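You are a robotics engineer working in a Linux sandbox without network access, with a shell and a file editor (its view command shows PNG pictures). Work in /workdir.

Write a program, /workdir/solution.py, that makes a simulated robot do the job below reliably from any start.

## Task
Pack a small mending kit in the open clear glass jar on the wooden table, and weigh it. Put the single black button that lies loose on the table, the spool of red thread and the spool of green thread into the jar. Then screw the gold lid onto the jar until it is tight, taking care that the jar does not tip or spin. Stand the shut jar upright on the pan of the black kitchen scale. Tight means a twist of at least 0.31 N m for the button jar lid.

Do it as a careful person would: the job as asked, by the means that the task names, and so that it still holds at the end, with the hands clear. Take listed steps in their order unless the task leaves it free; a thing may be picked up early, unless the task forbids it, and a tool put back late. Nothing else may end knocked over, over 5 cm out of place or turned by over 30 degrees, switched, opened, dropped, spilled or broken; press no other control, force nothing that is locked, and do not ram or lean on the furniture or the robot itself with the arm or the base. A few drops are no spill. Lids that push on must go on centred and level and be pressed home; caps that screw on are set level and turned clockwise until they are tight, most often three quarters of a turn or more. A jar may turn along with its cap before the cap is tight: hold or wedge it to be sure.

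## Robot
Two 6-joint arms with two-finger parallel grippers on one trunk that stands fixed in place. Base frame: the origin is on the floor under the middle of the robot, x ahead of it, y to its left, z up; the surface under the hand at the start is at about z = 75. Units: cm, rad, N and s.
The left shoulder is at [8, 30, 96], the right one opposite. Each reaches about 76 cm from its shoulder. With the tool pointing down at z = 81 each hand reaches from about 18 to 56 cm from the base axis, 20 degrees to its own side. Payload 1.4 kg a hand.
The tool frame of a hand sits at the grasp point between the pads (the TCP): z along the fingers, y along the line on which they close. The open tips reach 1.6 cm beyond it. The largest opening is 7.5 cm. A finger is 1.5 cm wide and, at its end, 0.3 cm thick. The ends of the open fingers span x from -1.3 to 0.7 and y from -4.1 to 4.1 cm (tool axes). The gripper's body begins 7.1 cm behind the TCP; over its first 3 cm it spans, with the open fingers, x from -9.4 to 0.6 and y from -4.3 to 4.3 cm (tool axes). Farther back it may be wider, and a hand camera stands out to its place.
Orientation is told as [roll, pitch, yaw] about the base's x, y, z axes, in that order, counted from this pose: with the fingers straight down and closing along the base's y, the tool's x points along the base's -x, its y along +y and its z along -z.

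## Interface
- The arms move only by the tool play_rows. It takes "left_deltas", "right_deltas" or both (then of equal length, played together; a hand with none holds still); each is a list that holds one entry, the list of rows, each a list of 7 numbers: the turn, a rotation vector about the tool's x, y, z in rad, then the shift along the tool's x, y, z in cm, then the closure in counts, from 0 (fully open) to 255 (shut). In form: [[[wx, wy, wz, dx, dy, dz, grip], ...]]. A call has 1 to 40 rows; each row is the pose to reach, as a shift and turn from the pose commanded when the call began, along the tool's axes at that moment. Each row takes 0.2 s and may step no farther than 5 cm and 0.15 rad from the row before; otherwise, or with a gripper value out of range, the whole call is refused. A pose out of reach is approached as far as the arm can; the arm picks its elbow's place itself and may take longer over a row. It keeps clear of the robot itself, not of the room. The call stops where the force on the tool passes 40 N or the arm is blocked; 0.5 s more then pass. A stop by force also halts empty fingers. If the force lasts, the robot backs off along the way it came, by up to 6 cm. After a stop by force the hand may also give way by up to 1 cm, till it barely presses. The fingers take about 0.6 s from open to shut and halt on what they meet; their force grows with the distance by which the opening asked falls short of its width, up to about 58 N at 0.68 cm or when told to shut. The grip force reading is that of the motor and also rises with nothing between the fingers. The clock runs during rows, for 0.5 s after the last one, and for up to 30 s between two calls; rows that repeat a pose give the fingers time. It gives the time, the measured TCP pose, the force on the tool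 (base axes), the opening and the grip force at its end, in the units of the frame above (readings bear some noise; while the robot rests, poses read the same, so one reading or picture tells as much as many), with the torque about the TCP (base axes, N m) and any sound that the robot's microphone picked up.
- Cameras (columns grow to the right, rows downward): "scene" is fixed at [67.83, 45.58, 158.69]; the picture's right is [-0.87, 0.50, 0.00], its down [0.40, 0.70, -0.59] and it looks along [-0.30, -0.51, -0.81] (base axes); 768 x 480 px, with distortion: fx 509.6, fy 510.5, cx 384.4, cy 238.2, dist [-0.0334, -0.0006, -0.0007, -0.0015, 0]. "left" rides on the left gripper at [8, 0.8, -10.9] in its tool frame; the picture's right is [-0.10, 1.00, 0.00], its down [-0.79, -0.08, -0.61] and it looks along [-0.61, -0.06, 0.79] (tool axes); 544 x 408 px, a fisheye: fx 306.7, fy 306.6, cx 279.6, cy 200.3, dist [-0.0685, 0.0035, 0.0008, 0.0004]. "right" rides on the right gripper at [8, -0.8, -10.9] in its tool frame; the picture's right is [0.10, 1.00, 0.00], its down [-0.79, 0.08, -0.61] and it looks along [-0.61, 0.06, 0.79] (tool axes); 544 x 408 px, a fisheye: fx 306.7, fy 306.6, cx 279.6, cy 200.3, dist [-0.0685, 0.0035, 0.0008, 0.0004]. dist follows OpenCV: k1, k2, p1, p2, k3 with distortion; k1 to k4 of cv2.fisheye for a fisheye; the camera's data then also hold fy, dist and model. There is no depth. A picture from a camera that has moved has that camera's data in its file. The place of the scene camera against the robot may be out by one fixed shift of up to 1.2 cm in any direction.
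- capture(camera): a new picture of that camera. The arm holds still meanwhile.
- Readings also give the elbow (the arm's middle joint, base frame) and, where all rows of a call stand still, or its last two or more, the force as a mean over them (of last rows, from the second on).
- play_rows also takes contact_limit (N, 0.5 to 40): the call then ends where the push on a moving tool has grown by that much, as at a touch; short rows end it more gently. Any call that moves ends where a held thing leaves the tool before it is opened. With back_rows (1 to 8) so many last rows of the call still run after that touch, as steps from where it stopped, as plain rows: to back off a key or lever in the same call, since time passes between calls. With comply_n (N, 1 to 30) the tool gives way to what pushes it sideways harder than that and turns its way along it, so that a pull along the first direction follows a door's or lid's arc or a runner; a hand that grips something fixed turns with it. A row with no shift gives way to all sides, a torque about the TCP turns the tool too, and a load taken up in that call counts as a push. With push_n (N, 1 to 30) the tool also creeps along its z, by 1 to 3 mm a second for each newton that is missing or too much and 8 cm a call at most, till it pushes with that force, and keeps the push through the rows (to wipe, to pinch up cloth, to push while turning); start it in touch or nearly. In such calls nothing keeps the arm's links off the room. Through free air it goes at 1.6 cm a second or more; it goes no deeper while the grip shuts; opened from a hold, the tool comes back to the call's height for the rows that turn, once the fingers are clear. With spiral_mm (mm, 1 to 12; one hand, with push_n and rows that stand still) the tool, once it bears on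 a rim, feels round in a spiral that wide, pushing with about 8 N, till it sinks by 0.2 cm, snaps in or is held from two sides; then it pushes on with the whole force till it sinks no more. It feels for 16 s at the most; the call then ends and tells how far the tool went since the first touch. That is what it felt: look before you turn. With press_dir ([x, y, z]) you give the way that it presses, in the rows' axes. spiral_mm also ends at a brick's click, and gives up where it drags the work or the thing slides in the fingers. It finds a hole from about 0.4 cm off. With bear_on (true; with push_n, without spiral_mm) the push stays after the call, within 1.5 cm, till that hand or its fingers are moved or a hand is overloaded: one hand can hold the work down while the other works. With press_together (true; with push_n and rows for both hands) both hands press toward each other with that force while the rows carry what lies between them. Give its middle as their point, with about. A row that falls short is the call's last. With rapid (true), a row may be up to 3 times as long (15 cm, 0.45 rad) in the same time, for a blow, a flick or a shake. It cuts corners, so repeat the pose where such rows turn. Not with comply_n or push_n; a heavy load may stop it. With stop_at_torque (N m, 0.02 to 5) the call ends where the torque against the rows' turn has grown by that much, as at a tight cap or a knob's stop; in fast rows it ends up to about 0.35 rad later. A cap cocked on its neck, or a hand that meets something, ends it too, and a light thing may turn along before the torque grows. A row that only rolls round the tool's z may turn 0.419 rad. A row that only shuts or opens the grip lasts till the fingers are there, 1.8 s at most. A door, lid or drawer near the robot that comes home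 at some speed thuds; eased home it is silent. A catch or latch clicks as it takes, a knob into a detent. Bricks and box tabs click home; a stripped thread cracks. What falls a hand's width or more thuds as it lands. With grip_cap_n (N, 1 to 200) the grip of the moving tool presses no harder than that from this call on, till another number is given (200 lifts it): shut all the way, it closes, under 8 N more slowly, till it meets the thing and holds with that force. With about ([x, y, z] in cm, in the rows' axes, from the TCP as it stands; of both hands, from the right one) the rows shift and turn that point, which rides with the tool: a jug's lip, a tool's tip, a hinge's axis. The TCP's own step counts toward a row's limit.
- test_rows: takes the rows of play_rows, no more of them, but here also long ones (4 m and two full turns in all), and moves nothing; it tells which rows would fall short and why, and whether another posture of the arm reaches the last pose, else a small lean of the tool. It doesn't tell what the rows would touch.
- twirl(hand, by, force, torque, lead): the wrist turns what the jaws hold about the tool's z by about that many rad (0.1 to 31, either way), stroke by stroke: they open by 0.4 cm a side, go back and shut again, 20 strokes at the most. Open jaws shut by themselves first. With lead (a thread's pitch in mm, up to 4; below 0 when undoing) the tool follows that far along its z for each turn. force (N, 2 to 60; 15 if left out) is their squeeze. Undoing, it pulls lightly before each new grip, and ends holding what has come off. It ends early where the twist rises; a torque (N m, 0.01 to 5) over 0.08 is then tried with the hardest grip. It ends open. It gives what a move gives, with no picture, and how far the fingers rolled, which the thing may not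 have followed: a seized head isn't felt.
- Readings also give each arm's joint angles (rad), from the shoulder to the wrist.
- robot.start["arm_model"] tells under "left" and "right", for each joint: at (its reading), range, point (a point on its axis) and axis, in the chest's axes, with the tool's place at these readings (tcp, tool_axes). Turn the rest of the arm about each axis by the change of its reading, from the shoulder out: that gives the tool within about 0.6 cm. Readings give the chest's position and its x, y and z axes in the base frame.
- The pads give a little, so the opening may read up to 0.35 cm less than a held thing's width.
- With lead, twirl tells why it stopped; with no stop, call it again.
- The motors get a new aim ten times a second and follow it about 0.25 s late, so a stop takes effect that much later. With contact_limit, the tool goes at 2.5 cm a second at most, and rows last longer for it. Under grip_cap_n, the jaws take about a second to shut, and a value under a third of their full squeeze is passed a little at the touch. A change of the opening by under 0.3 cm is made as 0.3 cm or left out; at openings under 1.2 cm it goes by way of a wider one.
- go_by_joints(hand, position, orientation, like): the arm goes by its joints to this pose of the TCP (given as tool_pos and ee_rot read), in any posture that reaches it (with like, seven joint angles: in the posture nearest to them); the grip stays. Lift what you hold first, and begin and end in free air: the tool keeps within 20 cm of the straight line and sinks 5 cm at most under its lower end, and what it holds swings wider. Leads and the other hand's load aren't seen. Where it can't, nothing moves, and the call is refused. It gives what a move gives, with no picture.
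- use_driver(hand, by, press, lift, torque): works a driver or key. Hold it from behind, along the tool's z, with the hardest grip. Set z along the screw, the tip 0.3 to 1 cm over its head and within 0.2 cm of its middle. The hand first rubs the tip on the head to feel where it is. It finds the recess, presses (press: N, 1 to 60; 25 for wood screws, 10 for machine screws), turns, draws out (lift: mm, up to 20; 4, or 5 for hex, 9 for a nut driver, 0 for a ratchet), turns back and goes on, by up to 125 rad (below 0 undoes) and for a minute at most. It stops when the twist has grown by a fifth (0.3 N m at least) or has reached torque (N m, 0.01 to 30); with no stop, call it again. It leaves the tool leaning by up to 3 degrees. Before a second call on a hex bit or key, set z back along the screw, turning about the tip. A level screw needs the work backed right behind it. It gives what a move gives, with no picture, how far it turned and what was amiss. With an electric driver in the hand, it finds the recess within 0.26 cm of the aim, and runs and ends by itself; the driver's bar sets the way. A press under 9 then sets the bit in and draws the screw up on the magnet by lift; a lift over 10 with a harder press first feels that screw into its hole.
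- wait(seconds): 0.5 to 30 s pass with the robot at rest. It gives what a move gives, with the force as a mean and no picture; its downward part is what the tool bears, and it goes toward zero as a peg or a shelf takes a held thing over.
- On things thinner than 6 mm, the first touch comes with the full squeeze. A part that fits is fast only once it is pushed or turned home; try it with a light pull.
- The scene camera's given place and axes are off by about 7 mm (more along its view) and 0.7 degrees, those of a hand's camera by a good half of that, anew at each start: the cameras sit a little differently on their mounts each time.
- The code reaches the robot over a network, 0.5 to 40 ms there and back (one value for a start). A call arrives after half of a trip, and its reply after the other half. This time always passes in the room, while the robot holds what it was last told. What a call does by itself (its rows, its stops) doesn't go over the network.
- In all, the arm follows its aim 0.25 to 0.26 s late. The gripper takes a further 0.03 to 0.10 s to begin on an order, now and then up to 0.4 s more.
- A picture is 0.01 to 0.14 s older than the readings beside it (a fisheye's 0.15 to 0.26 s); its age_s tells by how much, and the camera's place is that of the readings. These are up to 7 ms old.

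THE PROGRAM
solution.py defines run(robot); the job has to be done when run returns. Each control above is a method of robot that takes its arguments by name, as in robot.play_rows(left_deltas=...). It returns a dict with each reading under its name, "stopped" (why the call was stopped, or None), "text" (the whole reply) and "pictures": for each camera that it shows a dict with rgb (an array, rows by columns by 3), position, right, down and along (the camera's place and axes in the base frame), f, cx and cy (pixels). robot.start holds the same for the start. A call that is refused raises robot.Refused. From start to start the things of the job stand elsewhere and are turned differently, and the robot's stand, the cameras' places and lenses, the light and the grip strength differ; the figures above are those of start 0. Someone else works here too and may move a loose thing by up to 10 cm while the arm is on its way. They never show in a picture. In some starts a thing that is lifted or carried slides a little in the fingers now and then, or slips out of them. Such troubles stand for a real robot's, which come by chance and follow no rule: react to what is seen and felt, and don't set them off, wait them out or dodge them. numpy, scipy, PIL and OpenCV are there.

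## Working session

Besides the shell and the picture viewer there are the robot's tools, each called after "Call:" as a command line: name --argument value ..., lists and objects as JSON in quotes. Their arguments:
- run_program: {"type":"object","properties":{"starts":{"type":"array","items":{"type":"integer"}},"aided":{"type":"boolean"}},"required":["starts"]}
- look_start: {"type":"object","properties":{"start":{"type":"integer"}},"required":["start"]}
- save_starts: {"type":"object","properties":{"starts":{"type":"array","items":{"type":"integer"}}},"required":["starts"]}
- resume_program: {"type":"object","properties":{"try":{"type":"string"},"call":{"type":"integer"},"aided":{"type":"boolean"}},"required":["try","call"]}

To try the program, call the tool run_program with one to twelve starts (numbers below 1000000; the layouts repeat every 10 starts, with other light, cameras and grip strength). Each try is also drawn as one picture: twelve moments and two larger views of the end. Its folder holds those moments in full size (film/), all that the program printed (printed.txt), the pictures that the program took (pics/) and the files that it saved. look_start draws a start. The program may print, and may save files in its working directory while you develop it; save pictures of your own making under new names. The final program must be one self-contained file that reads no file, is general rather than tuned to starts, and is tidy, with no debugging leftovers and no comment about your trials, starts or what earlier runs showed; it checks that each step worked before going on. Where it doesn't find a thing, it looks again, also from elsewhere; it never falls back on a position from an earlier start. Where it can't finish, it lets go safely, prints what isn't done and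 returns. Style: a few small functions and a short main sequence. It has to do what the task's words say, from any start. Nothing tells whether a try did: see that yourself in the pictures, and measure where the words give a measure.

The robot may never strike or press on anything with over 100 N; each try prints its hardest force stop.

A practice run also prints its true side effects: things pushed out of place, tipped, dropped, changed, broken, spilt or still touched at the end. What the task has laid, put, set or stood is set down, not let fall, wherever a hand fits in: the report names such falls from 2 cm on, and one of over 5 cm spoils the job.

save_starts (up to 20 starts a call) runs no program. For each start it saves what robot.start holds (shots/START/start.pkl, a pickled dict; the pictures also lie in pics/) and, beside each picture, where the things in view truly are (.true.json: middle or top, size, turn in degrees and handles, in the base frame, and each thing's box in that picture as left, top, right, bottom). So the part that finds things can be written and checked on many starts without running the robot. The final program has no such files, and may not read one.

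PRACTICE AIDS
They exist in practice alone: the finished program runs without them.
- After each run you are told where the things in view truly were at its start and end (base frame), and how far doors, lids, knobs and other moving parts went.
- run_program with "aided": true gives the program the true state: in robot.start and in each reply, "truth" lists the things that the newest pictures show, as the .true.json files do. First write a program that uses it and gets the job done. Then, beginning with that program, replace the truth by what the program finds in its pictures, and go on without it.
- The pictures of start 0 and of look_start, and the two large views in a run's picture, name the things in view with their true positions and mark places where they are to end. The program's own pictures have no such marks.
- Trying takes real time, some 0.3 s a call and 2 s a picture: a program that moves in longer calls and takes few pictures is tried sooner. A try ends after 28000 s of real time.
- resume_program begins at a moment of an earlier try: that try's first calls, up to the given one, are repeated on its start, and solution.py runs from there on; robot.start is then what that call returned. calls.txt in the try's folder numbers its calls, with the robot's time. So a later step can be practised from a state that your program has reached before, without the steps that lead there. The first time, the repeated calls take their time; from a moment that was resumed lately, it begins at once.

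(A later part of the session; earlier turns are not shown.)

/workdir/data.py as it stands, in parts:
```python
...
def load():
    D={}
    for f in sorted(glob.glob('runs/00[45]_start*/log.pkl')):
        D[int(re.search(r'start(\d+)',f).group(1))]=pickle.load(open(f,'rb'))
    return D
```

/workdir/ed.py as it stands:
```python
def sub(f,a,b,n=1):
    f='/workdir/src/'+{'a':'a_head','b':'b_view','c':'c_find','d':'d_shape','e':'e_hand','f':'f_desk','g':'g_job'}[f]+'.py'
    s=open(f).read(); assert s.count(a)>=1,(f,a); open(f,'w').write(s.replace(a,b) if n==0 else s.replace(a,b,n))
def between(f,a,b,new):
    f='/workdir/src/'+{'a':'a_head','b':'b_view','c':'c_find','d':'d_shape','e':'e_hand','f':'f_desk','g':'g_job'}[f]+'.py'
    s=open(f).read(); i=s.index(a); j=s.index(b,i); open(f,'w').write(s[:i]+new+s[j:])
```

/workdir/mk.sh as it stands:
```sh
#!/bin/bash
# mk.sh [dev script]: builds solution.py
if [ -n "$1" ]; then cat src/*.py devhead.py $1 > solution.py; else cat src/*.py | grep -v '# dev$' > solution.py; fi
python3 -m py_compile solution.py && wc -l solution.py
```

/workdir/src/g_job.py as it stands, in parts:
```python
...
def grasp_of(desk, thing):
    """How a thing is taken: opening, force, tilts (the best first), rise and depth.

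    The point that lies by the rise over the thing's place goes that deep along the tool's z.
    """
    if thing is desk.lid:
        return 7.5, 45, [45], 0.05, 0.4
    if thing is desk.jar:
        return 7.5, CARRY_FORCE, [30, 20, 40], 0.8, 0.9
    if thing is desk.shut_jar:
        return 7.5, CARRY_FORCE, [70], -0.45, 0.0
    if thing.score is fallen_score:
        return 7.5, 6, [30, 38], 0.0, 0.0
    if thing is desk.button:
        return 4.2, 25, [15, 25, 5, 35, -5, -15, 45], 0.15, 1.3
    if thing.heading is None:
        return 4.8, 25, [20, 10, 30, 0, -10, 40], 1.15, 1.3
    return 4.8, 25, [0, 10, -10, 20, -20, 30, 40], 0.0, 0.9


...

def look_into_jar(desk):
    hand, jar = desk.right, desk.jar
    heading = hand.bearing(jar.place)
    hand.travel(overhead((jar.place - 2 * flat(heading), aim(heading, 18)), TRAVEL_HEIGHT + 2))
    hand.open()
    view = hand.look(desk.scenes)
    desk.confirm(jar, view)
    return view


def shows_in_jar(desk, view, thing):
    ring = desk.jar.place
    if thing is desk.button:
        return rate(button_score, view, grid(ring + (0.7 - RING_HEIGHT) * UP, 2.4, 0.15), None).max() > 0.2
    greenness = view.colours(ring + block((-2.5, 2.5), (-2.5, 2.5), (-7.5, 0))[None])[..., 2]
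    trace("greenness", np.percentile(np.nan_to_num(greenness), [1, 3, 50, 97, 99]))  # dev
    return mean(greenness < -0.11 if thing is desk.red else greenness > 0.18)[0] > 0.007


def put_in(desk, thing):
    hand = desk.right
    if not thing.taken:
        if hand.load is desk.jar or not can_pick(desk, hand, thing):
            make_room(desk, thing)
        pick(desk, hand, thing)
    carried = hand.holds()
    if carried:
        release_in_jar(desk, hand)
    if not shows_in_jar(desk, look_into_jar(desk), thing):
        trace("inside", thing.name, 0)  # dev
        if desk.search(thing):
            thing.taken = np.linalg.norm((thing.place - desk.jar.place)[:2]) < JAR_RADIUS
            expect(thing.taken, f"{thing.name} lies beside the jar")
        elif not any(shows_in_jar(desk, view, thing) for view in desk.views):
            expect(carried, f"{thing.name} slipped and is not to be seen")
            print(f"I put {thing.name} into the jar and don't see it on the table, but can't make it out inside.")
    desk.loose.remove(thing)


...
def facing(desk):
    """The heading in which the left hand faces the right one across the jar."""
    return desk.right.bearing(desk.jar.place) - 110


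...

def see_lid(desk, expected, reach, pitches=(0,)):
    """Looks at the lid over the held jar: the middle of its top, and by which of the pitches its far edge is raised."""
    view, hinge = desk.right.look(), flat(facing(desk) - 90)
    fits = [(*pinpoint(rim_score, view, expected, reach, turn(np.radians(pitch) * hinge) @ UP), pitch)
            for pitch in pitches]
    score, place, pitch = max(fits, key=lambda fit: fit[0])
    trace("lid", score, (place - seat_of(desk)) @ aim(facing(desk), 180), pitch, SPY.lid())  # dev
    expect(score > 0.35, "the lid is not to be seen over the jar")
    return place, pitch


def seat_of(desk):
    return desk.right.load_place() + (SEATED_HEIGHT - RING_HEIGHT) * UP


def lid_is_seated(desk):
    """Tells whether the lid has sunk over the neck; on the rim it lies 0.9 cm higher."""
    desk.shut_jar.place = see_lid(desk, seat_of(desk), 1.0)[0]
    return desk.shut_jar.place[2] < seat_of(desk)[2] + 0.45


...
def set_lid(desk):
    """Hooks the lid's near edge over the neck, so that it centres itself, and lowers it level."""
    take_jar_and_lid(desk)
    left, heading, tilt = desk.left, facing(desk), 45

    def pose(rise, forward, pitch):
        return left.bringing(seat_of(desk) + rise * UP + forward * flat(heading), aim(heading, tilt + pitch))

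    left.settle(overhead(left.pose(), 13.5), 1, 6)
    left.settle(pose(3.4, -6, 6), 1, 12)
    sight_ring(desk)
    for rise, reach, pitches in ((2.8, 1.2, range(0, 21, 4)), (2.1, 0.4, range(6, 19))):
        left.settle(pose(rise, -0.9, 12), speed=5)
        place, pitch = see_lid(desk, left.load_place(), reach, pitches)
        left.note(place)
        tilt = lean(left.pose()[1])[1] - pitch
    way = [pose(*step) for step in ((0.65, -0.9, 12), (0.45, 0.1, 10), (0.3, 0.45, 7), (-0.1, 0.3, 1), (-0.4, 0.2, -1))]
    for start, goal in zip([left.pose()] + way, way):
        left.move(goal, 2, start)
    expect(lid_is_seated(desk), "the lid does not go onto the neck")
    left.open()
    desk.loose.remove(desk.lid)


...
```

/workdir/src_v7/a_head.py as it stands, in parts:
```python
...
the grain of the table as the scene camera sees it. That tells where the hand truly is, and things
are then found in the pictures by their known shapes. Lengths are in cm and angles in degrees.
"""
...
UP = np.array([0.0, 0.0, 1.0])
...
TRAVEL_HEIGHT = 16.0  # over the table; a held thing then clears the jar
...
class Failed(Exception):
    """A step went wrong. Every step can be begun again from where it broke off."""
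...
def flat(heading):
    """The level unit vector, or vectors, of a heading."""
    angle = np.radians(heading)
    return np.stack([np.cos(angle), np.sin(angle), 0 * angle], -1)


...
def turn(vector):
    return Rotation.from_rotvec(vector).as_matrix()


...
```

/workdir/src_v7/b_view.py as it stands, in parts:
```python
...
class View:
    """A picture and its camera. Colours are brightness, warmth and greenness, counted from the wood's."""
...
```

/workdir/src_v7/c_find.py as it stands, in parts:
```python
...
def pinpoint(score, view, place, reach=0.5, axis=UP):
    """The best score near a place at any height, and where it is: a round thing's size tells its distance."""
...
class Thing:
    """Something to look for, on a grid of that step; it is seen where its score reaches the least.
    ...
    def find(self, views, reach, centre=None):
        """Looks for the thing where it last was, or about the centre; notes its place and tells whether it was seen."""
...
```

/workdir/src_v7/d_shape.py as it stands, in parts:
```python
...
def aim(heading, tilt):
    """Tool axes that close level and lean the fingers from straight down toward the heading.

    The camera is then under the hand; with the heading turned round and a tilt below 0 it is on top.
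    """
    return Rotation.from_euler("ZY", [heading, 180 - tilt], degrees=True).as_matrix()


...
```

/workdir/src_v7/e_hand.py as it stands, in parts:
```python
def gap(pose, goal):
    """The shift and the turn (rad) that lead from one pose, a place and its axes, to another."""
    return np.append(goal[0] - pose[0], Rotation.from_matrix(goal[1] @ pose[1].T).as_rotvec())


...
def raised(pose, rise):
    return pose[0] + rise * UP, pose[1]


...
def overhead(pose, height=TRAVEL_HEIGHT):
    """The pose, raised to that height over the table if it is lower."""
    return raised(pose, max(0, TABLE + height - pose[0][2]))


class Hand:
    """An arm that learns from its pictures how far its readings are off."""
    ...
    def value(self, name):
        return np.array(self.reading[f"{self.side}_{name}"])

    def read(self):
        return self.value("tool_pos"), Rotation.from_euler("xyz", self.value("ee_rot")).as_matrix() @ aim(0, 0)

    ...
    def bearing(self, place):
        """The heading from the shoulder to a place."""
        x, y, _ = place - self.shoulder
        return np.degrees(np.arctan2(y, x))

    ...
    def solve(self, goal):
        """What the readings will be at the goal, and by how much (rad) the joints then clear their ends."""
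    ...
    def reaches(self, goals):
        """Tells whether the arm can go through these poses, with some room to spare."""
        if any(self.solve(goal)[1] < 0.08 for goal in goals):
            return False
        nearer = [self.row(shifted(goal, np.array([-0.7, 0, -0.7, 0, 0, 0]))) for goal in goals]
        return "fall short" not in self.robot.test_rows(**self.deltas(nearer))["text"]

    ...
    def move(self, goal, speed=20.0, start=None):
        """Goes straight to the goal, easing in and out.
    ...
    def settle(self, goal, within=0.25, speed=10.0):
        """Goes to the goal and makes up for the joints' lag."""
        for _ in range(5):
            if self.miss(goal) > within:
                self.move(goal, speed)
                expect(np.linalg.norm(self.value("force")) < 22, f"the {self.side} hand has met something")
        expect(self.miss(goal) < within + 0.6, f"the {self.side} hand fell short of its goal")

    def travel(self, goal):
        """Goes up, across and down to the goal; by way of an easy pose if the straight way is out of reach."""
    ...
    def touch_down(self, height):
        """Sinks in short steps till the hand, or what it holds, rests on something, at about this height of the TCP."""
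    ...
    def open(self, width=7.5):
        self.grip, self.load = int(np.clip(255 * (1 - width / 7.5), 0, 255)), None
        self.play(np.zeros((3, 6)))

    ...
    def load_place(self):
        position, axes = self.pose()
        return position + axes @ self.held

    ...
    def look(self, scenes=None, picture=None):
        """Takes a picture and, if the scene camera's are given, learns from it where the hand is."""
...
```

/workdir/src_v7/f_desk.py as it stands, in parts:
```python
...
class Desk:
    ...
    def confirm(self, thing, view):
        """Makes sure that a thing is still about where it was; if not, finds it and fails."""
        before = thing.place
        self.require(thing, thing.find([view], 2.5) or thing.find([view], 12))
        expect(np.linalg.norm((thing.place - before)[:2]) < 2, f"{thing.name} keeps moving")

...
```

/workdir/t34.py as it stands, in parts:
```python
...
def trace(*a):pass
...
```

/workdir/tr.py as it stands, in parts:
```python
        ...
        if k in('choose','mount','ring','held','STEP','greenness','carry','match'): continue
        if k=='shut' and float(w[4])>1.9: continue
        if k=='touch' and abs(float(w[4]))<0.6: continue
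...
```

```bash
cd /workdir && sed -n '/STEP set the lid/,$p' runs/043_start322/trace.txt | grep -v twist | cut -c1-170; echo; grep -n "# dev" src/*.py | cut -c1-200 | head -40
```

```text
#121 t163 STEP set the lid on the jar
#125 t171 match 0.85
#125 t171 fix right [0.15 0.05 0.01 0.32 -0.55 0.16] 1.68
#125 t171 find the jar 0.56 [42.18 -11.19 83.20] None 2.50
#128 t175 match 0.83
#128 t175 fix right [0.02 -0.14 -0.11 -0.07 0.05 -0.03] 0.34
#128 t175 ring 0.76 [42.20 -11.74 83.62]
#132 t178 match 0.83
#132 t178 fix right [0.06 -0.09 -0.04 -0.13 0.03 -0.18] 0.15
#132 t178 ring 0.81 [42.22 -11.54 83.40]
#135 t181 match 0.84
#135 t181 fix right [0.10 0.16 0.01 -0.04 0.01 0.01] 0.13
#135 t181 ring 0.86 [42.18 -11.30 83.37]
#137 t185 shut right 6.90 50.10
#138 t185 choose 0.00 [-30.13 45.00]
#143 t192 match 0.88
#143 t192 fix left [-0.36 0.23 -0.24 -0.67 -0.37 -0.26] 0.95
#143 t192 find the lid 0.71 [36.99 11.84 76.45] None 2.50
#144 t192 choose 0.00 [-30.38 45.00]
#147 t196 sight 0.59 [-0.19 0.06 -0.24]
#147 t196 fix left [-0.19 0.06 -0.24] 1.27
#151 t200 choose 0.43 [-60.38 45.00]
#155 t205 match 0.85
#155 t205 fix left [0.20 -0.09 0.09 -0.07 -0.22 -0.22] 1.47
#155 t205 find the lid 0.78 [37.06 11.74 76.45] None 2.50
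#156 t205 choose 0.43 [-60.29 45.00]
#159 t209 sight 0.66 [0.06 0.19 -0.14]
#159 t209 fix left [0.06 0.19 -0.14] 1.20
#165 t217 shut left 6.01 49.90
#170 t226 ring 0.71 [42.06 -11.22 83.20]
#173 t230 lid 0.35 [1.21 0.40 3.27] 12 TRUE [0.6, -1.2, 8.0] tilt 12 jar 0
#177 t236 lid 0.62 [-1.00 -0.15 2.18] 13 TRUE [-0.2, 0.8, 6.8] tilt 12 jar 0
#183 t244 lid 0.54 [0.38 0.27 0.95] 0 TRUE [0.3, -0.3, 5.7] tilt 0 jar 0
#187 t248 ring 0.70 [42.09 -11.25 83.29]
#191 t253 lid 0.59 [-0.97 0.05 2.65] 12 TRUE [0.0, 0.8, 7.4] tilt 12 jar 0
#195 t258 lid 0.60 [-0.87 -0.03 2.00] 12 TRUE [-0.1, 0.7, 6.8] tilt 12 jar 0
#201 t266 lid 0.51 [0.10 -0.02 0.05] 0 TRUE [0.1, -0.1, 4.8] tilt 1 jar 1
#202 t268 STEP screw it tight
#206 t272 sight 0.78 [-0.60 -0.55 -0.42]
#206 t272 fix left [-0.60 -0.55 -0.42] 0.86
#209 t277 shut left 5.98 49.70
#218 t287 lid 0.56 [0.07 -0.02 -0.00] 0 TRUE [0.0, -0.1, 4.8] tilt 1 jar 1
#221 t293 shut left 5.94 49.70
#230 t303 lid 0.55 [0.08 -0.01 -0.07] 0 TRUE [0.0, -0.1, 4.7] tilt 1 jar 1
#233 t309 shut left 5.90 49.40
#242 t318 lid 0.57 [0.07 -0.02 -0.14] 0 TRUE [0.0, -0.1, 4.6] tilt 1 jar 1
#246 t326 shut left 5.93 49.80
#255 t335 lid 0.55 [0.05 -0.02 -0.20] 0 TRUE [0.0, 0.0, 4.6] tilt 1 jar 1
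#258 t341 shut left 5.95 50.10
#268 t351 lid 0.55 [0.06 -0.01 -0.24] 0 TRUE [0.1, 0.0, 4.5] tilt 1 jar 1
#271 t357 shut left 5.96 28.40
#271 t357 STEP stand the jar on the scale
#276 t366 find the scale 0.21 [64.33 6.00 76.80] 353.33 12
#280 t373 carry 2.05 TRUE [-0.1, 0.0, 4.5] tilt 1 jar 1
#281 t375 carry 2.00 TRUE [0.0, 0.1, 4.5] tilt 1 jar 1
#282 t378 carry 1.70 TRUE [0.0, 0.1, 4.5] tilt 1 jar 1
#283 t380 carry 1.05 TRUE [0.0, 0.0, 4.5] tilt 1 jar 1
#284 t382 carry 1.60 TRUE [0.0, 0.0, 4.5] tilt 0 jar 0
#285 t382 find the scale 0.21 [51.22 -2.22 76.80] 371.11 12
#291 t388 touch left 0.16 2 [-5.50 1.20 0.20]
#297 t399 find the scale 0.19 [50.69 -2.36 76.80] 371.11 12
#302 t403 match 0.87
#302 t403 fix right [-0.11 -0.01 0.28 0.21 0.38 -0.02] 1.67
#306 t408 match 0.85
#306 t408 fix right [-0.18 0.04 -0.08 -0.22 0.04 0.04] 0.77
#312 t417 match 0.92
#312 t417 fix left [0.34 0.13 0.75 0.18 0.22 0.85] 2.16
#316 t422 match 0.84
#316 t422 fix left [0.02 0.21 0.25 0.60 0.38 -0.35] 0.75
#319 t427 find the shut jar 0.66 [66.68 6.07 86.95] None 42
#320 t427 find the scale 0.21 [51.53 -4.18 76.80] 372.22 12

src/b_view.py:69:        self.match = np.corrcoef(seen[use], wanted[use])[0, 1]  # dev
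src/b_view.py:112:    trace("mount", fit.x - mount, fit.fun)  # dev
src/c_find.py:199:        trace("find", self.name, score, place, heading, reach)  # dev
src/e_hand.py:144:        trace("touch", self.side, self.pose()[0][2] - height, stalls, self.value("force"))  # dev
src/e_hand.py:158:        trace("shut", self.side, self.value("gripper_width"), self.value("finger_force"))  # dev
src/e_hand.py:190:            trace("match", view.match)  # dev
src/e_hand.py:193:            trace("unregistered", self.side, getattr(view, "match", 0)) if scenes else 0  # dev
src/e_hand.py:201:        trace("fix", self.side, error * [1, 1, 1, 57, 57, 57][:count], way)  # dev
src/f_desk.py:101:                trace("choose", cost, lean(poses[-1][1]))  # dev
src/g_job.py:60:    trace("sight", score, place - seen)  # dev
src/g_job.py:148:        trace("mouth", score, place - before)  # dev
src/g_job.py:171:    trace("greenness", np.percentile(np.nan_to_num(greenness), [1, 3, 50, 97, 99]))  # dev
src/g_job.py:185:        trace("inside", thing.name, 0)  # dev
src/g_job.py:210:    trace("ring", score, place)  # dev
src/g_job.py:242:    trace("lid", score, (place - seat_of(desk)) @ aim(facing(desk), 180), pitch, SPY.lid())  # dev
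src/g_job.py:268:    trace("hollow", hollow_score(view, place[None])[0], SPY.true("button jar lid"))  # dev
src/g_job.py:333:            trace("twist", desk.turned, idle, left.reading["left_torque"][2], left.reading["right_torque"][2], left.value("force"))  # dev
src/g_job.py:373:        trace("carry", hand.pose()[0][2] - goal[0][2], SPY.lid())  # dev
src/g_job.py:390:        trace("raise", np.degrees(angle), hand.value("gripper_width"), hand.value("force"), SPY.lid())  # dev
src/g_job.py:455:        trace("STEP", steps[index][0])  # dev
```

```bash
cd /workdir && cat lg.py; python3 - <<'EOF'
import pickle,numpy as np
np.set_printoptions(suppress=True,precision=2,linewidth=200)
L=pickle.load(open('runs/043_start322/log.pkl','rb'))
for i in list(range(140,174)):
    e=L[i-1]; r=e['r']
    if e['name']=='play_rows':
        k=[a for a in e['args'] if 'deltas' in a][0]
        print(i,k[:5],np.array(e['args'][k][0][-1]),'|',r['left_tool_pos'],np.degrees(r['left_ee_rot']).round(1),'F',r['left_force'],r['left_gripper_width'], r['left_joint angles'][4:6])
    else:
        T=r.get('truth'); T=(T['things'] if isinstance(T,dict) else T) if T else []
        print(i,e['name'],[t['centre'] for t in T if t['name']=='button jar lid'])
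EOF
```

```text
# lg.py RUN a b side : readings
import sys,pickle,glob,numpy as np
from scipy.spatial.transform import Rotation as Ro
np.set_printoptions(suppress=True,linewidth=220,precision=2)
L=pickle.load(open(glob.glob(f'runs/{sys.argv[1]}')[0]+'/log.pkl','rb'))
for i in range(int(sys.argv[2]),min(len(L),int(sys.argv[3]))+1):
    l=L[i-1]; r=l['r']
    if l['name'] in('capture','test_rows'): print(i,l['name'],l['args'].get('camera',''), r['text'][:150].replace('\n',' ') if l['name']=='test_rows' else ''); continue
    for s in (sys.argv[4:] or [k[:-7] for k in l['args'] if k.endswith('_deltas')]):
        z=Ro.from_euler('xyz',r[s+'_ee_rot']).apply([0,0,-1])
        rows=l['args'].get(s+'_deltas',[[[0]*7]])[0]
        print(i,'t%.0f'%r['t'],s[0],'n%d'%len(rows),np.array(r[s+'_tool_pos']),'h%.0f t%.0f'%(np.degrees(np.arctan2(z[1],z[0])),np.degrees(np.arccos(-z[2]))),'F',np.array(r[s+'_force']),'w',r[s+'_gripper_width'],r['stopped'] or '', 'FALLSHORT' if 'out of reach' in r['text'] else '', 'thud' if 'thud' in r['text'] else '')
140 left_ [  0.2   -0.06   0.67  -6.78 -26.15  10.79   0.  ] | [35.71, 10.87, 90.28] [ -1.4 -18.8 -32.7] F [-2.7, 3.2, 0.3] 7.5 [0.707, 1.543]
141 left_ [-0.01 -0.01  0.01  0.5  -0.    3.08  0.  ] | [36.38, 10.03, 87.76] [ -1.1 -19.9 -33.6] F [-0.2, 0.8, 1.1] 7.5 [0.593, 1.546]
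142 left_ [0. 0. 0. 0. 0. 0. 0.] | [36.37, 10.03, 87.76] [ -1.1 -19.9 -33.6] F [0.6, 0.5, 2.7] 7.5 [0.593, 1.546]
143 capture [[36.0, 10.0, 75.7]]
144 test_rows [[36.0, 10.0, 75.7]]
145 left_ [-0.03 -0.41  0.02  2.67  0.2   6.09  0.  ] | [36.04, 10.29, 80.96] [  1.6 -43.4 -34.9] F [2.3, 0.7, 2.2] 7.5 [-0.365, 1.585]
146 left_ [-0.   -0.   -0.    2.41 -0.1   0.45  0.  ] | [35.06, 11.0, 79.04] [  1.6 -43.5 -34.9] F [0.8, -1.7, 0.8] 7.5 [-0.487, 1.583]
147 capture [[36.0, 10.0, 75.7]]
148 left_ [ 0.   -0.   -0.    1.09 -0.    3.02  0.  ] | [35.46, 10.67, 75.95] [  1.7 -42.7 -35. ] F [-3.7, 2.6, 6.0] 7.49 [-0.609, 1.585]
149 left_ [ 0.   -0.01 -0.   -0.67  0.11  0.42  0.  ] | [35.56, 10.77, 75.94] [  1.6 -42.5 -34.8] F [-8.9, 3.1, 10.7] 7.48 [-0.604, 1.585]
150 left_ [ 0.   -0.02  0.   -0.66 -0.03  0.39  0.  ] | [35.59, 10.73, 75.91] [  1.9 -42.2 -34.9] F [-17.7, 8.3, 16.6] 7.46 [-0.592, 1.59]
151 test_rows [[36.0, 10.0, 75.7]]
152 left_ [ 0.3   0.39  0.43 -8.69  0.28 -7.95  0.  ] | [37.44, 9.49, 87.91] [  0.5 -22.1 -64.2] F [-2.7, 2.2, -0.9] 7.5 [0.62, 1.374]
153 left_ [ 0.02  0.05 -0.01  1.01 -0.57 -0.13  0.  ] | [36.59, 10.05, 87.64] [ -1.  -19.8 -63.6] F [-2.8, 0.6, 0.1] 7.5 [0.663, 1.375]
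154 left_ [0. 0. 0. 0. 0. 0. 0.] | [36.59, 10.05, 87.63] [ -1.  -19.8 -63.6] F [-2.7, 1.3, 0.0] 7.5 [0.663, 1.375]
155 capture [[36.0, 10.0, 75.7]]
156 test_rows [[36.0, 10.0, 75.7]]
157 left_ [-0.02 -0.43  0.    2.6   0.14  5.66  0.  ] | [36.57, 10.4, 81.82] [  0.9 -43.8 -63.9] F [1.1, -1.1, 1.5] 7.5 [-0.162, 1.133]
158 left_ [ 0.01 -0.01 -0.01  2.94 -0.19  0.7   0.  ] | [35.63, 11.8, 79.1] [ -0.3 -44.4 -62.7] F [0.3, -0.6, 1.5] 7.5 [-0.309, 1.098]
159 capture [[36.0, 10.0, 75.7]]
160 left_ [-0.    0.    0.01  0.84 -0.07  3.07  0.  ] | [35.78, 10.69, 76.16] [ -0.6 -44.3 -63.1] F [-2.2, 1.7, 3.5] 7.5 [-0.442, 1.107]
161 left_ [-0.01 -0.    0.01 -0.46  0.29  0.23  0.  ] | [35.83, 10.67, 76.15] [ -0.6 -44.  -63. ] F [-6.0, 5.6, 6.3] 7.46 [-0.433, 1.112]
162 left_ [-0.01 -0.01  0.01 -0.44  0.26  0.19  0.  ] | [35.84, 10.63, 76.14] [ -0.6 -43.6 -62.5] F [-7.1, 6.0, 8.7] 7.46 [-0.426, 1.124]
163 left_ [-0.   -0.01  0.01 -0.42  0.26  0.16  0.  ] | [35.87, 10.59, 76.16] [ -0.6 -43.3 -62.4] F [-9.6, 5.5, 8.6] 7.45 [-0.415, 1.129]
164 left_ [-0.   -0.02  0.01 -0.37  0.25  0.13  0.  ] | [35.87, 10.58, 76.16] [ -0.6 -43.3 -62.4] F [-9.7, 6.5, 9.2] 7.45 [-0.417, 1.129]
165 left_ [  0.   0.   0.   0.   0.   0. 255.] | [37.52, 9.79, 76.79] [  3.4 -46.1 -66.1] F [-2.1, 1.4, 1.9] 6.01 [-0.475, 1.126]
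166 left_ [  0.    -0.    -0.    -1.53   0.11  -1.43 255.  ] | [37.64, 9.76, 78.47] [  3.3 -46.1 -66. ] F [0.5, 0.5, -2.8] 6.01 [-0.391, 1.126]
167 left_ [ -0.    -0.     0.    -7.24   0.45  -6.86 255.  ] | [37.62, 9.83, 88.28] [  3.1 -45.9 -65.8] F [-0.1, 0.2, -3.4] 6.01 [0.068, 1.124]
168 left_ [  0.31  -0.09   0.23 -13.1   -4.15  11.79 255.  ] | [41.98, -7.88, 90.28] [  2.1 -51.  -86.9] F [-4.9, 2.8, -0.5] 6.01 [0.269, 0.981]
169 left_ [  0.02   0.01  -0.01   0.81  -0.3    0.49 255.  ] | [41.73, -8.0, 89.86] [  0.7 -51.1 -86.4] F [0.2, 1.0, 1.0] 6.01 [0.269, 0.967]
170 capture [[41.3, -8.7, 89.1]]
171 left_ [ -0.01  -0.09  -0.    -1.86   0.15   4.46 255.  ] | [41.83, -12.19, 87.97] [  0.2 -55.6 -86. ] F [-3.6, 4.6, 0.6] 6.01 [0.091, 0.958]
172 left_ [ -0.01  -0.01   0.    -0.7    0.36   0.07 255.  ] | [42.25, -12.84, 88.49] [  1.2 -56.8 -86.6] F [-3.6, 3.5, -1.0] 6.01 [0.077, 0.958]
173 capture [[41.8, -13.6, 87.9]]
```

```bash
cd /workdir && cat > t38.py <<'EOF'
import pickle,numpy as np,glob,re,os,sys
np.set_printoptions(suppress=True,precision=1,linewidth=200)
for d in sorted(sum([glob.glob('runs/%s_*'%r) for r in sys.argv[1:]],[])):
    if not os.path.exists(d+'/trace.txt'): continue
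    T=open(d+'/trace.txt').read().split('\n')
    m=[l for l in T if ' shut left' in l]
    if not m: continue
    n=int(m[0].split()[0][1:]); L=pickle.load(open(d+'/log.pkl','rb'))
    k=n-1
    while L[k-1]['name']=='play_rows': k-=1
    a,b=L[n-2]['r'],L[n-1]['r']
    lid=[l for l in T if l.split()[2:3]==['lid']]
    print(d[5:].ljust(13),'moves',n-1-k,'F',np.array(a['left_force']),'w',a['left_gripper_width'],'jump',np.subtract(b['left_tool_pos'],a['left_tool_pos']),' '.join(lid[0].split()[3:8]) if lid else '')
EOF
python3 t38.py 025 029 040 043 044 2>&1 | tail -50; ls runs | cut -d_ -f1 | uniq -c | tail -22 | tr '\n' ' '
```

```text
025_start20   moves 2 F [-2.1  1.6  1.6] w 7.5 jump [ 0. -0.  0.] 0.52 [-0.88 0.05 2.75] 12
025_start21   moves 2 F [-1.5  0.7  1.9] w 7.51 jump [-0.   0.  -0.1] 0.44 [-0.68 0.40 2.93] 12
025_start22   moves 2 F [-1.5  1.7  1. ] w 7.51 jump [ 0.1 -0.1  0. ] 0.58 [-1.23 0.11 2.10] 12
025_start23   moves 2 F [-1.1  0.2  1.2] w 7.5 jump [ 0.1 -0.   0. ] 0.66 [-1.26 0.45 2.38] 12
025_start24   moves 2 F [-3.   0.2  2.1] w 7.51 jump [ 0.1 -0.1  0.1] 0.64 [-0.39 0.13 2.48] 12
025_start25   moves 3 F [-3.9  1.6  2.3] w 7.5 jump [0. 0. 0.] 0.58 [-0.19 -0.55 3.35] 12
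025_start26   moves 2 F [-1.6  0.7  2.3] w 7.49 jump [-0.  -0.  -0.1] 0.54 [-0.94 -0.15 2.65] 12
025_start27   moves 2 F [-2.8  2.6  2.7] w 7.5 jump [ 0.2 -0.1  0. ] 0.52 [-0.35 -0.74 3.41] 12
025_start28   moves 2 F [-1.9  0.3  1.6] w 7.51 jump [ 0.  -0.1 -0. ] 0.61 [-0.67 -0.16 2.89] 12
025_start29   moves 2 F [-1.7  1.   1.8] w 7.51 jump [0. 0. 0.] 0.45 [-1.02 0.16 2.41] 12
029_start106  moves 2 F [-2.9 -0.2  1.8] w 7.52 jump [ 0.1 -0.1  0. ] 0.71 [-0.71 -0.21 2.68] 12
029_start108  moves 4 F [-2.3 -0.6 -2.1] w 7.5 jump [-0.  0. -0.] 0.48 [-0.32 0.06 3.01] 12
029_start115  moves 2 F [-3.3  1.5  2.1] w 7.5 jump [ 0.1 -0.   0. ] 0.53 [-1.51 0.18 2.36] 12
029_start122  moves 3 F [-0.8  0.3 -0.5] w 7.51 jump [-0.  0. -0.] 0.55 [-1.57 0.12 2.12] 12
029_start123  moves 2 F [-2.6  0.9  2.2] w 7.5 jump [ 0.1 -0.   0. ] 0.64 [-0.93 0.24 2.52] 12
029_start127  moves 3 F [-4.   1.6  1.2] w 7.5 jump [ 0. -0. -0.] 0.51 [-1.26 0.24 2.35] 12
029_start128  moves 2 F [-2.2 -0.5  0.7] w 7.49 jump [0.1 0.  0. ] 0.63 [-0.01 -0.04 2.87] 12
029_start135  moves 2 F [-3.3  1.4  2. ] w 7.5 jump [0. 0. 0.] 0.54 [-0.60 0.13 2.90] 12
029_start138  moves 2 F [-3.4  1.4  1.4] w 7.5 jump [ 0.1 -0.1  0. ] 0.49 [-1.45 0.50 2.47] 12
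029_start153  moves 2 F [-0.9 -0.3  1.5] w 7.5 jump [ 0.1 -0.1  0. ] 0.45 [0.17 -0.13 3.11] 12
040_start105  moves 2 F [-2.9  0.7  1.3] w 7.5 jump [ 0. -0.  0.] 0.53 [-1.12 0.21 2.72] 12
040_start118  moves 2 F [-0.1 -0.2  3.9] w 7.5 jump [0. 0. 0.] 0.58 [-1.90 0.54 2.20] 12
043_start311  moves 3 F [-0.2  1.4 -0.4] w 7.5 jump [-0.  0. -0.] 0.57 [-0.60 0.10 2.75] 12
043_start322  moves 5 F [-9.7  6.5  9.2] w 7.45 jump [ 1.7 -0.8  0.6] 0.35 [1.21 0.40 3.27] 12
      6 019       1 020       1 021       6 022       8 023       4 024      10 025      10 029       6 030       6 031       3 032       2 033       4 034       2 035       3 036       3 037       2 038       3 039       2 040      10 041      10 042       2 043 
```

```bash
cd /workdir && python3 - <<'EOF'
from ed import *
sub('g','''    if thing is desk.button:
        hand.settle(raised(grasp, 0.7), speed=6)
        hand.touch_down(grasp[0][2])
    else:
        hand.settle(grasp, speed=6)
''','''    hand.settle(raised(grasp, 0.7), speed=6)  # any lower, the fingertips may stick on the table
    if thing is desk.button:
        hand.touch_down(grasp[0][2])
    else:
        hand.move(grasp, 3)
    trace("grasp", gap(hand.pose(), grasp)[:3], hand.value("force"))  # dev
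''')
between('g','def look_into_jar(desk):','def shows_in_jar','''def looks_into_jar(desk):
    """Yields views from several sides, since a spool that is seen end on hides its thread."""
    hand, jar = desk.right, desk.jar
    for heading in hand.bearing(jar.place) + np.array([0, 45, -45]):
        hand.travel(overhead((jar.place - 2 * flat(heading), aim(heading, 18)), TRAVEL_HEIGHT + 2))
        hand.open()
        view = hand.look(desk.scenes)
        desk.confirm(jar, view)
        trace("into", heading - hand.bearing(jar.place))  # dev
        yield view


''')
sub('g','    if not shows_in_jar(desk, look_into_jar(desk), thing):','    if not any(shows_in_jar(desk, view, thing) for view in looks_into_jar(desk)):')
sub('g','((2.8, 1.2, range(0, 21, 4))','((2.8, 2.2, range(0, 21, 4))')
EOF
./mk.sh && cat > t39.py <<'EOF'
# wide against narrow first look at the held lid
from t37 import *
import pickle,os,time
for d in sorted(sum([glob.glob('runs/%s_*'%r) for r in sys.argv[1:]],[])):
    if not os.path.exists(d+'/trace.txt'): continue
    T=[l.split() for l in open(d+'/trace.txt').read().split('\n')]
    i=[k for k,l in enumerate(T) if l[2:3]==['lid']]
    if not i: continue
    L=pickle.load(open(d+'/log.pkl','rb')); r=[l for l in T[:i[0]] if l[2:3]==['ring']][-1]
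    v0=S.View(L[int(r[0][1:])-1]['r']['pictures']['right']); v=S.View(L[int(T[i[0]][0][1:])-1]['r']['pictures']['right'])
    jar=S.Thing("j", S.ring_score, 0.25, 0.25, [(None, S.RING_HEIGHT)],7.2,9.8)
    jar.find([v0],6,np.array([float(r[4][1:]),float(r[5])])); s,ring=S.pinpoint(S.ring_score,v0,jar.place,1.4)
    head=np.degrees(np.arctan2(ring[1]+30,ring[0]-8))-110; hinge=S.flat(head-90); seat=ring+(S.SEATED_HEIGHT-S.RING_HEIGHT)*S.UP
    out=[]
    for reach in (1.2,2.2):
        t=time.time()
        f=max(((*S.pinpoint(S.rim_score,v,seat+2.8*S.UP-0.9*S.flat(head),reach,S.turn(np.radians(p)*hinge)@S.UP),p) for p in range(0,21,4)),key=lambda x:x[0])
        out+=['%.2f'%f[0],(f[1]-seat)@S.aim(head,180),f[2],'%.0fs'%(time.time()-t)]
    print(d[5:].ljust(13),*out,flush=True)
EOF
(python3 t39.py 025 > o1.txt & python3 t39.py 029 > o2.txt & python3 t39.py 040 043 > o3.txt; wait); cat o1.txt o2.txt o3.txt
```

```text
1182 solution.py
025_start20   0.47 [-0.91 -0.11  2.67] 12 3s 0.47 [-0.91 -0.11  2.67] 12 15s
025_start21   0.41 [-1.37  0.1   3.5 ] 20 3s 0.41 [-1.37  0.1   3.5 ] 20 19s
025_start22   0.54 [-1.41  0.24  1.91] 12 4s 0.54 [-1.41  0.24  1.91] 12 18s
025_start23   0.59 [-1.43  0.36  2.07] 12 5s 0.59 [-1.43  0.36  2.07] 12 16s
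025_start24   0.55 [-0.31  0.52  2.29] 8 4s 0.55 [-0.31  0.52  2.29] 8 11s
025_start25   0.46 [-0.11 -1.02  3.26] 8 2s 0.46 [-0.11 -1.02  3.26] 8 10s
025_start26   0.49 [-0.83 -0.33  2.39] 12 2s 0.49 [-0.83 -0.33  2.39] 12 10s
025_start27   0.45 [-1.09 -0.36  3.99] 20 2s 0.45 [-1.09 -0.36  3.99] 20 9s
025_start28   0.55 [-1.28 -0.39  3.07] 20 2s 0.54 [-0.88 -0.39  2.13] 8 9s
025_start29   0.39 [-1.27  0.01  2.03] 12 2s 0.39 [-1.27  0.01  2.03] 12 8s
029_start106  0.59 [-0.67 -0.23  2.35] 8 3s 0.59 [-0.67 -0.23  2.35] 8 16s
029_start108  0.45 [-0.37 -0.04  2.43] 12 3s 0.45 [-0.37 -0.04  2.43] 12 11s
029_start115  0.40 [-1.85 -0.21  1.66] 8 2s 0.40 [-1.85 -0.21  1.66] 8 8s
029_start122  0.50 [-1.52  0.26  2.11] 12 2s 0.50 [-1.52  0.26  2.11] 12 10s
029_start123  0.54 [-0.95  0.19  2.27] 8 2s 0.54 [-0.95  0.19  2.27] 8 10s
029_start127  0.47 [-1.34  0.64  2.3 ] 12 2s 0.47 [-1.34  0.64  2.3 ] 12 12s
029_start128  0.56 [ 0.04 -0.2   2.53] 8 3s 0.56 [ 0.04 -0.2   2.53] 8 10s
029_start135  0.45 [-1.28 -0.3   3.13] 20 2s 0.47 [ 0.37 -1.94  3.87] 20 9s
029_start138  0.43 [-1.49  0.19  2.12] 12 2s 0.42 [-2.1   0.21  2.84] 20 9s
029_start153  0.44 [ 0.16 -0.26  3.08] 12 2s 0.44 [ 0.16 -0.26  3.08] 12 9s
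040_start105  0.46 [-1.99 -0.22  2.84] 20 4s 0.45 [ 0.45 -2.48  3.6 ] 20 17s
040_start118  0.49 [-1.86  0.47  1.93] 12 5s 0.49 [-1.86  0.47  1.93] 12 19s
043_start311  0.52 [-0.73 -0.18  2.32] 12 4s 0.52 [-0.73 -0.18  2.32] 12 19s
043_start322  0.41 [1.06 0.63 3.19] 12 4s 0.49 [1.05 0.54 3.07] 12 16s
```

```bash
cd /workdir && python3 - <<'EOF'
from ed import *
between('g','def see_lid(desk','def seat_of','''def see_lid(desk, expected, reaches, pitches=(0,)):
    """Looks at the lid over the held jar: the middle of its top, and by which of the pitches its far edge is raised."""
    view, hinge = desk.right.look(), flat(facing(desk) - 90)
    for reach in reaches:
        fits = [(*pinpoint(rim_score, view, expected, reach, turn(np.radians(pitch) * hinge) @ UP), pitch)
                for pitch in pitches]
        score, place, pitch = max(fits, key=lambda fit: fit[0])
        trace("lid", score, (place - seat_of(desk)) @ aim(facing(desk), 180), pitch, SPY.lid())  # dev
        if score > 0.35:
            return place, pitch
    raise Failed("the lid is not to be seen over the jar")


''')
sub('g','see_lid(desk, seat_of(desk), 1.0)','see_lid(desk, seat_of(desk), [1.0])')
sub('g','for rise, reach, pitches in ((2.8, 2.2, range(0, 21, 4)), (2.1, 0.4, range(6, 19))):','for rise, reaches, pitches in ((2.8, [1.2, 2.6], range(0, 21, 4)), (2.1, [0.4], range(6, 19))):')
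sub('g','see_lid(desk, left.load_place(), reach, pitches)','see_lid(desk, left.load_place(), reaches, pitches)')
s=open('tr.py').read().replace("        if k=='shut'","        if k=='grasp' and max(map(abs,vec()))<0.35: continue\n        if k=='into' and abs(float(w[3]))<5: continue\n        if k=='shut'",1); open('tr.py','w').write(s)
EOF
cat > t40.py <<'EOF'
# the look from other sides: does the 311 picture fail, and are the poses within reach on the model
from t37 import *
import pickle
class R: pass
r=R(); r.start=pickle.load(open('runs/043_start311/start.pkl','rb')); h=S.Hand(r,'right',dict(r.start))
for x in (25,30,35,41,47,55):
    print(x,[[round(h.solve(S.overhead((p-2*S.flat(h.bearing(p)+s),S.aim(h.bearing(p)+s,18)),18))[1],2).item() for s in (0,45,-45)] for p in (np.array([x,y,83.2]) for y in (-22,-12,0,8,17))])
EOF
./mk.sh && python3 t40.py
```

```text
1184 solution.py
25 [[0.62, 0.53, 0.53], [0.7, 0.6, 0.6], [0.72, 0.6, 0.6], [0.64, 0.51, 0.51], [0.43, 0.25, 0.25]]Traceback (most recent call last):
  File "/workdir/t40.py", line 7, in <module>
    print(x,[[round(h.solve(S.overhead((p-2*S.flat(h.bearing(p)+s),S.aim(h.bearing(p)+s,18)),18))[1],2).item() for s in (0,45,-45)] for p in (np.array([x,y,83.2]) for y in (-22,-12,0,8,17))])
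              ^^^^^^^^^^^^^^^^^^^^^^^^^^^^^^^^^^^^^^^^^^^^^^^^^^^^^^^^^^^^^^^^^^^^^^^^^^^^^^^^^^^^^^^^^^^^^^
AttributeError: 'int' object has no attribute 'item'
```

```bash
cd /workdir && sed -i 's/round(h.solve(\(.*\))\[1\],2).item()/round(float(h.solve(\1)[1]),2)/' t40.py && python3 t40.py
```

```text
25 [[0.62, 0.53, 0.53], [0.7, 0.6, 0.6], [0.72, 0.6, 0.6], [0.64, 0.51, 0.51], [0.43, 0.25, 0.25]]
30 [[0.69, 0.59, 0.59], [0.72, 0.61, 0.61], [0.7, 0.57, 0.57], [0.6, 0.46, 0.46], [0.32, -1.0, -1.0]]
35 [[0.72, 0.61, 0.62], [0.72, 0.61, 0.6], [0.66, 0.52, 0.52], [0.53, 0.37, 0.38], [-1.0, -1.0, -1.0]]
41 [[0.72, 0.59, 0.6], [0.69, 0.56, 0.56], [0.57, 0.43, 0.43], [0.39, 0.18, 0.18], [-1.0, -1.0, -1.0]]
47 [[0.66, 0.52, 0.52], [0.6, 0.46, 0.46], [0.43, 0.24, 0.24], [-1.0, -1.0, -1.0], [-1.0, -1.0, -1.0]]
55 [[0.47, 0.3, 0.3], [0.36, 0.13, 0.12], [-1.0, -1.0, -1.0], [-1.0, -1.0, -1.0], [-1.0, -1.0, -1.0]]
```

```bash
cd /workdir && python3 - <<'EOF'
from ed import *
between('g','def looks_into_jar(desk):','def shows_in_jar','''def looks_into_jar(desk):
    """Yields views from several sides, since a spool that is seen end on hides its thread."""
    hand, jar = desk.right, desk.jar
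    for heading in hand.bearing(jar.place) + np.array([0, 45, -45]):
        pose = overhead((jar.place - 2 * flat(heading), aim(heading, 18)), TRAVEL_HEIGHT + 2)
        if hand.reaches([pose]):
            hand.travel(pose)
            hand.open()
            view = hand.look(desk.scenes)
            desk.confirm(jar, view)
            trace("into", heading - hand.bearing(jar.place))  # dev
            yield view


''')
EOF
cat > x7.py <<'EOF'
_looks = looks_into_jar
def looks_into_jar(desk):
    views = list(_looks(desk))
    trace("looks", *[[int(shows_in_jar(desk, v, t)) for v in views] for t in (desk.button, desk.red, desk.green)])
    return views
EOF
./mk.sh x7.py
```

```text
1264 solution.py
```

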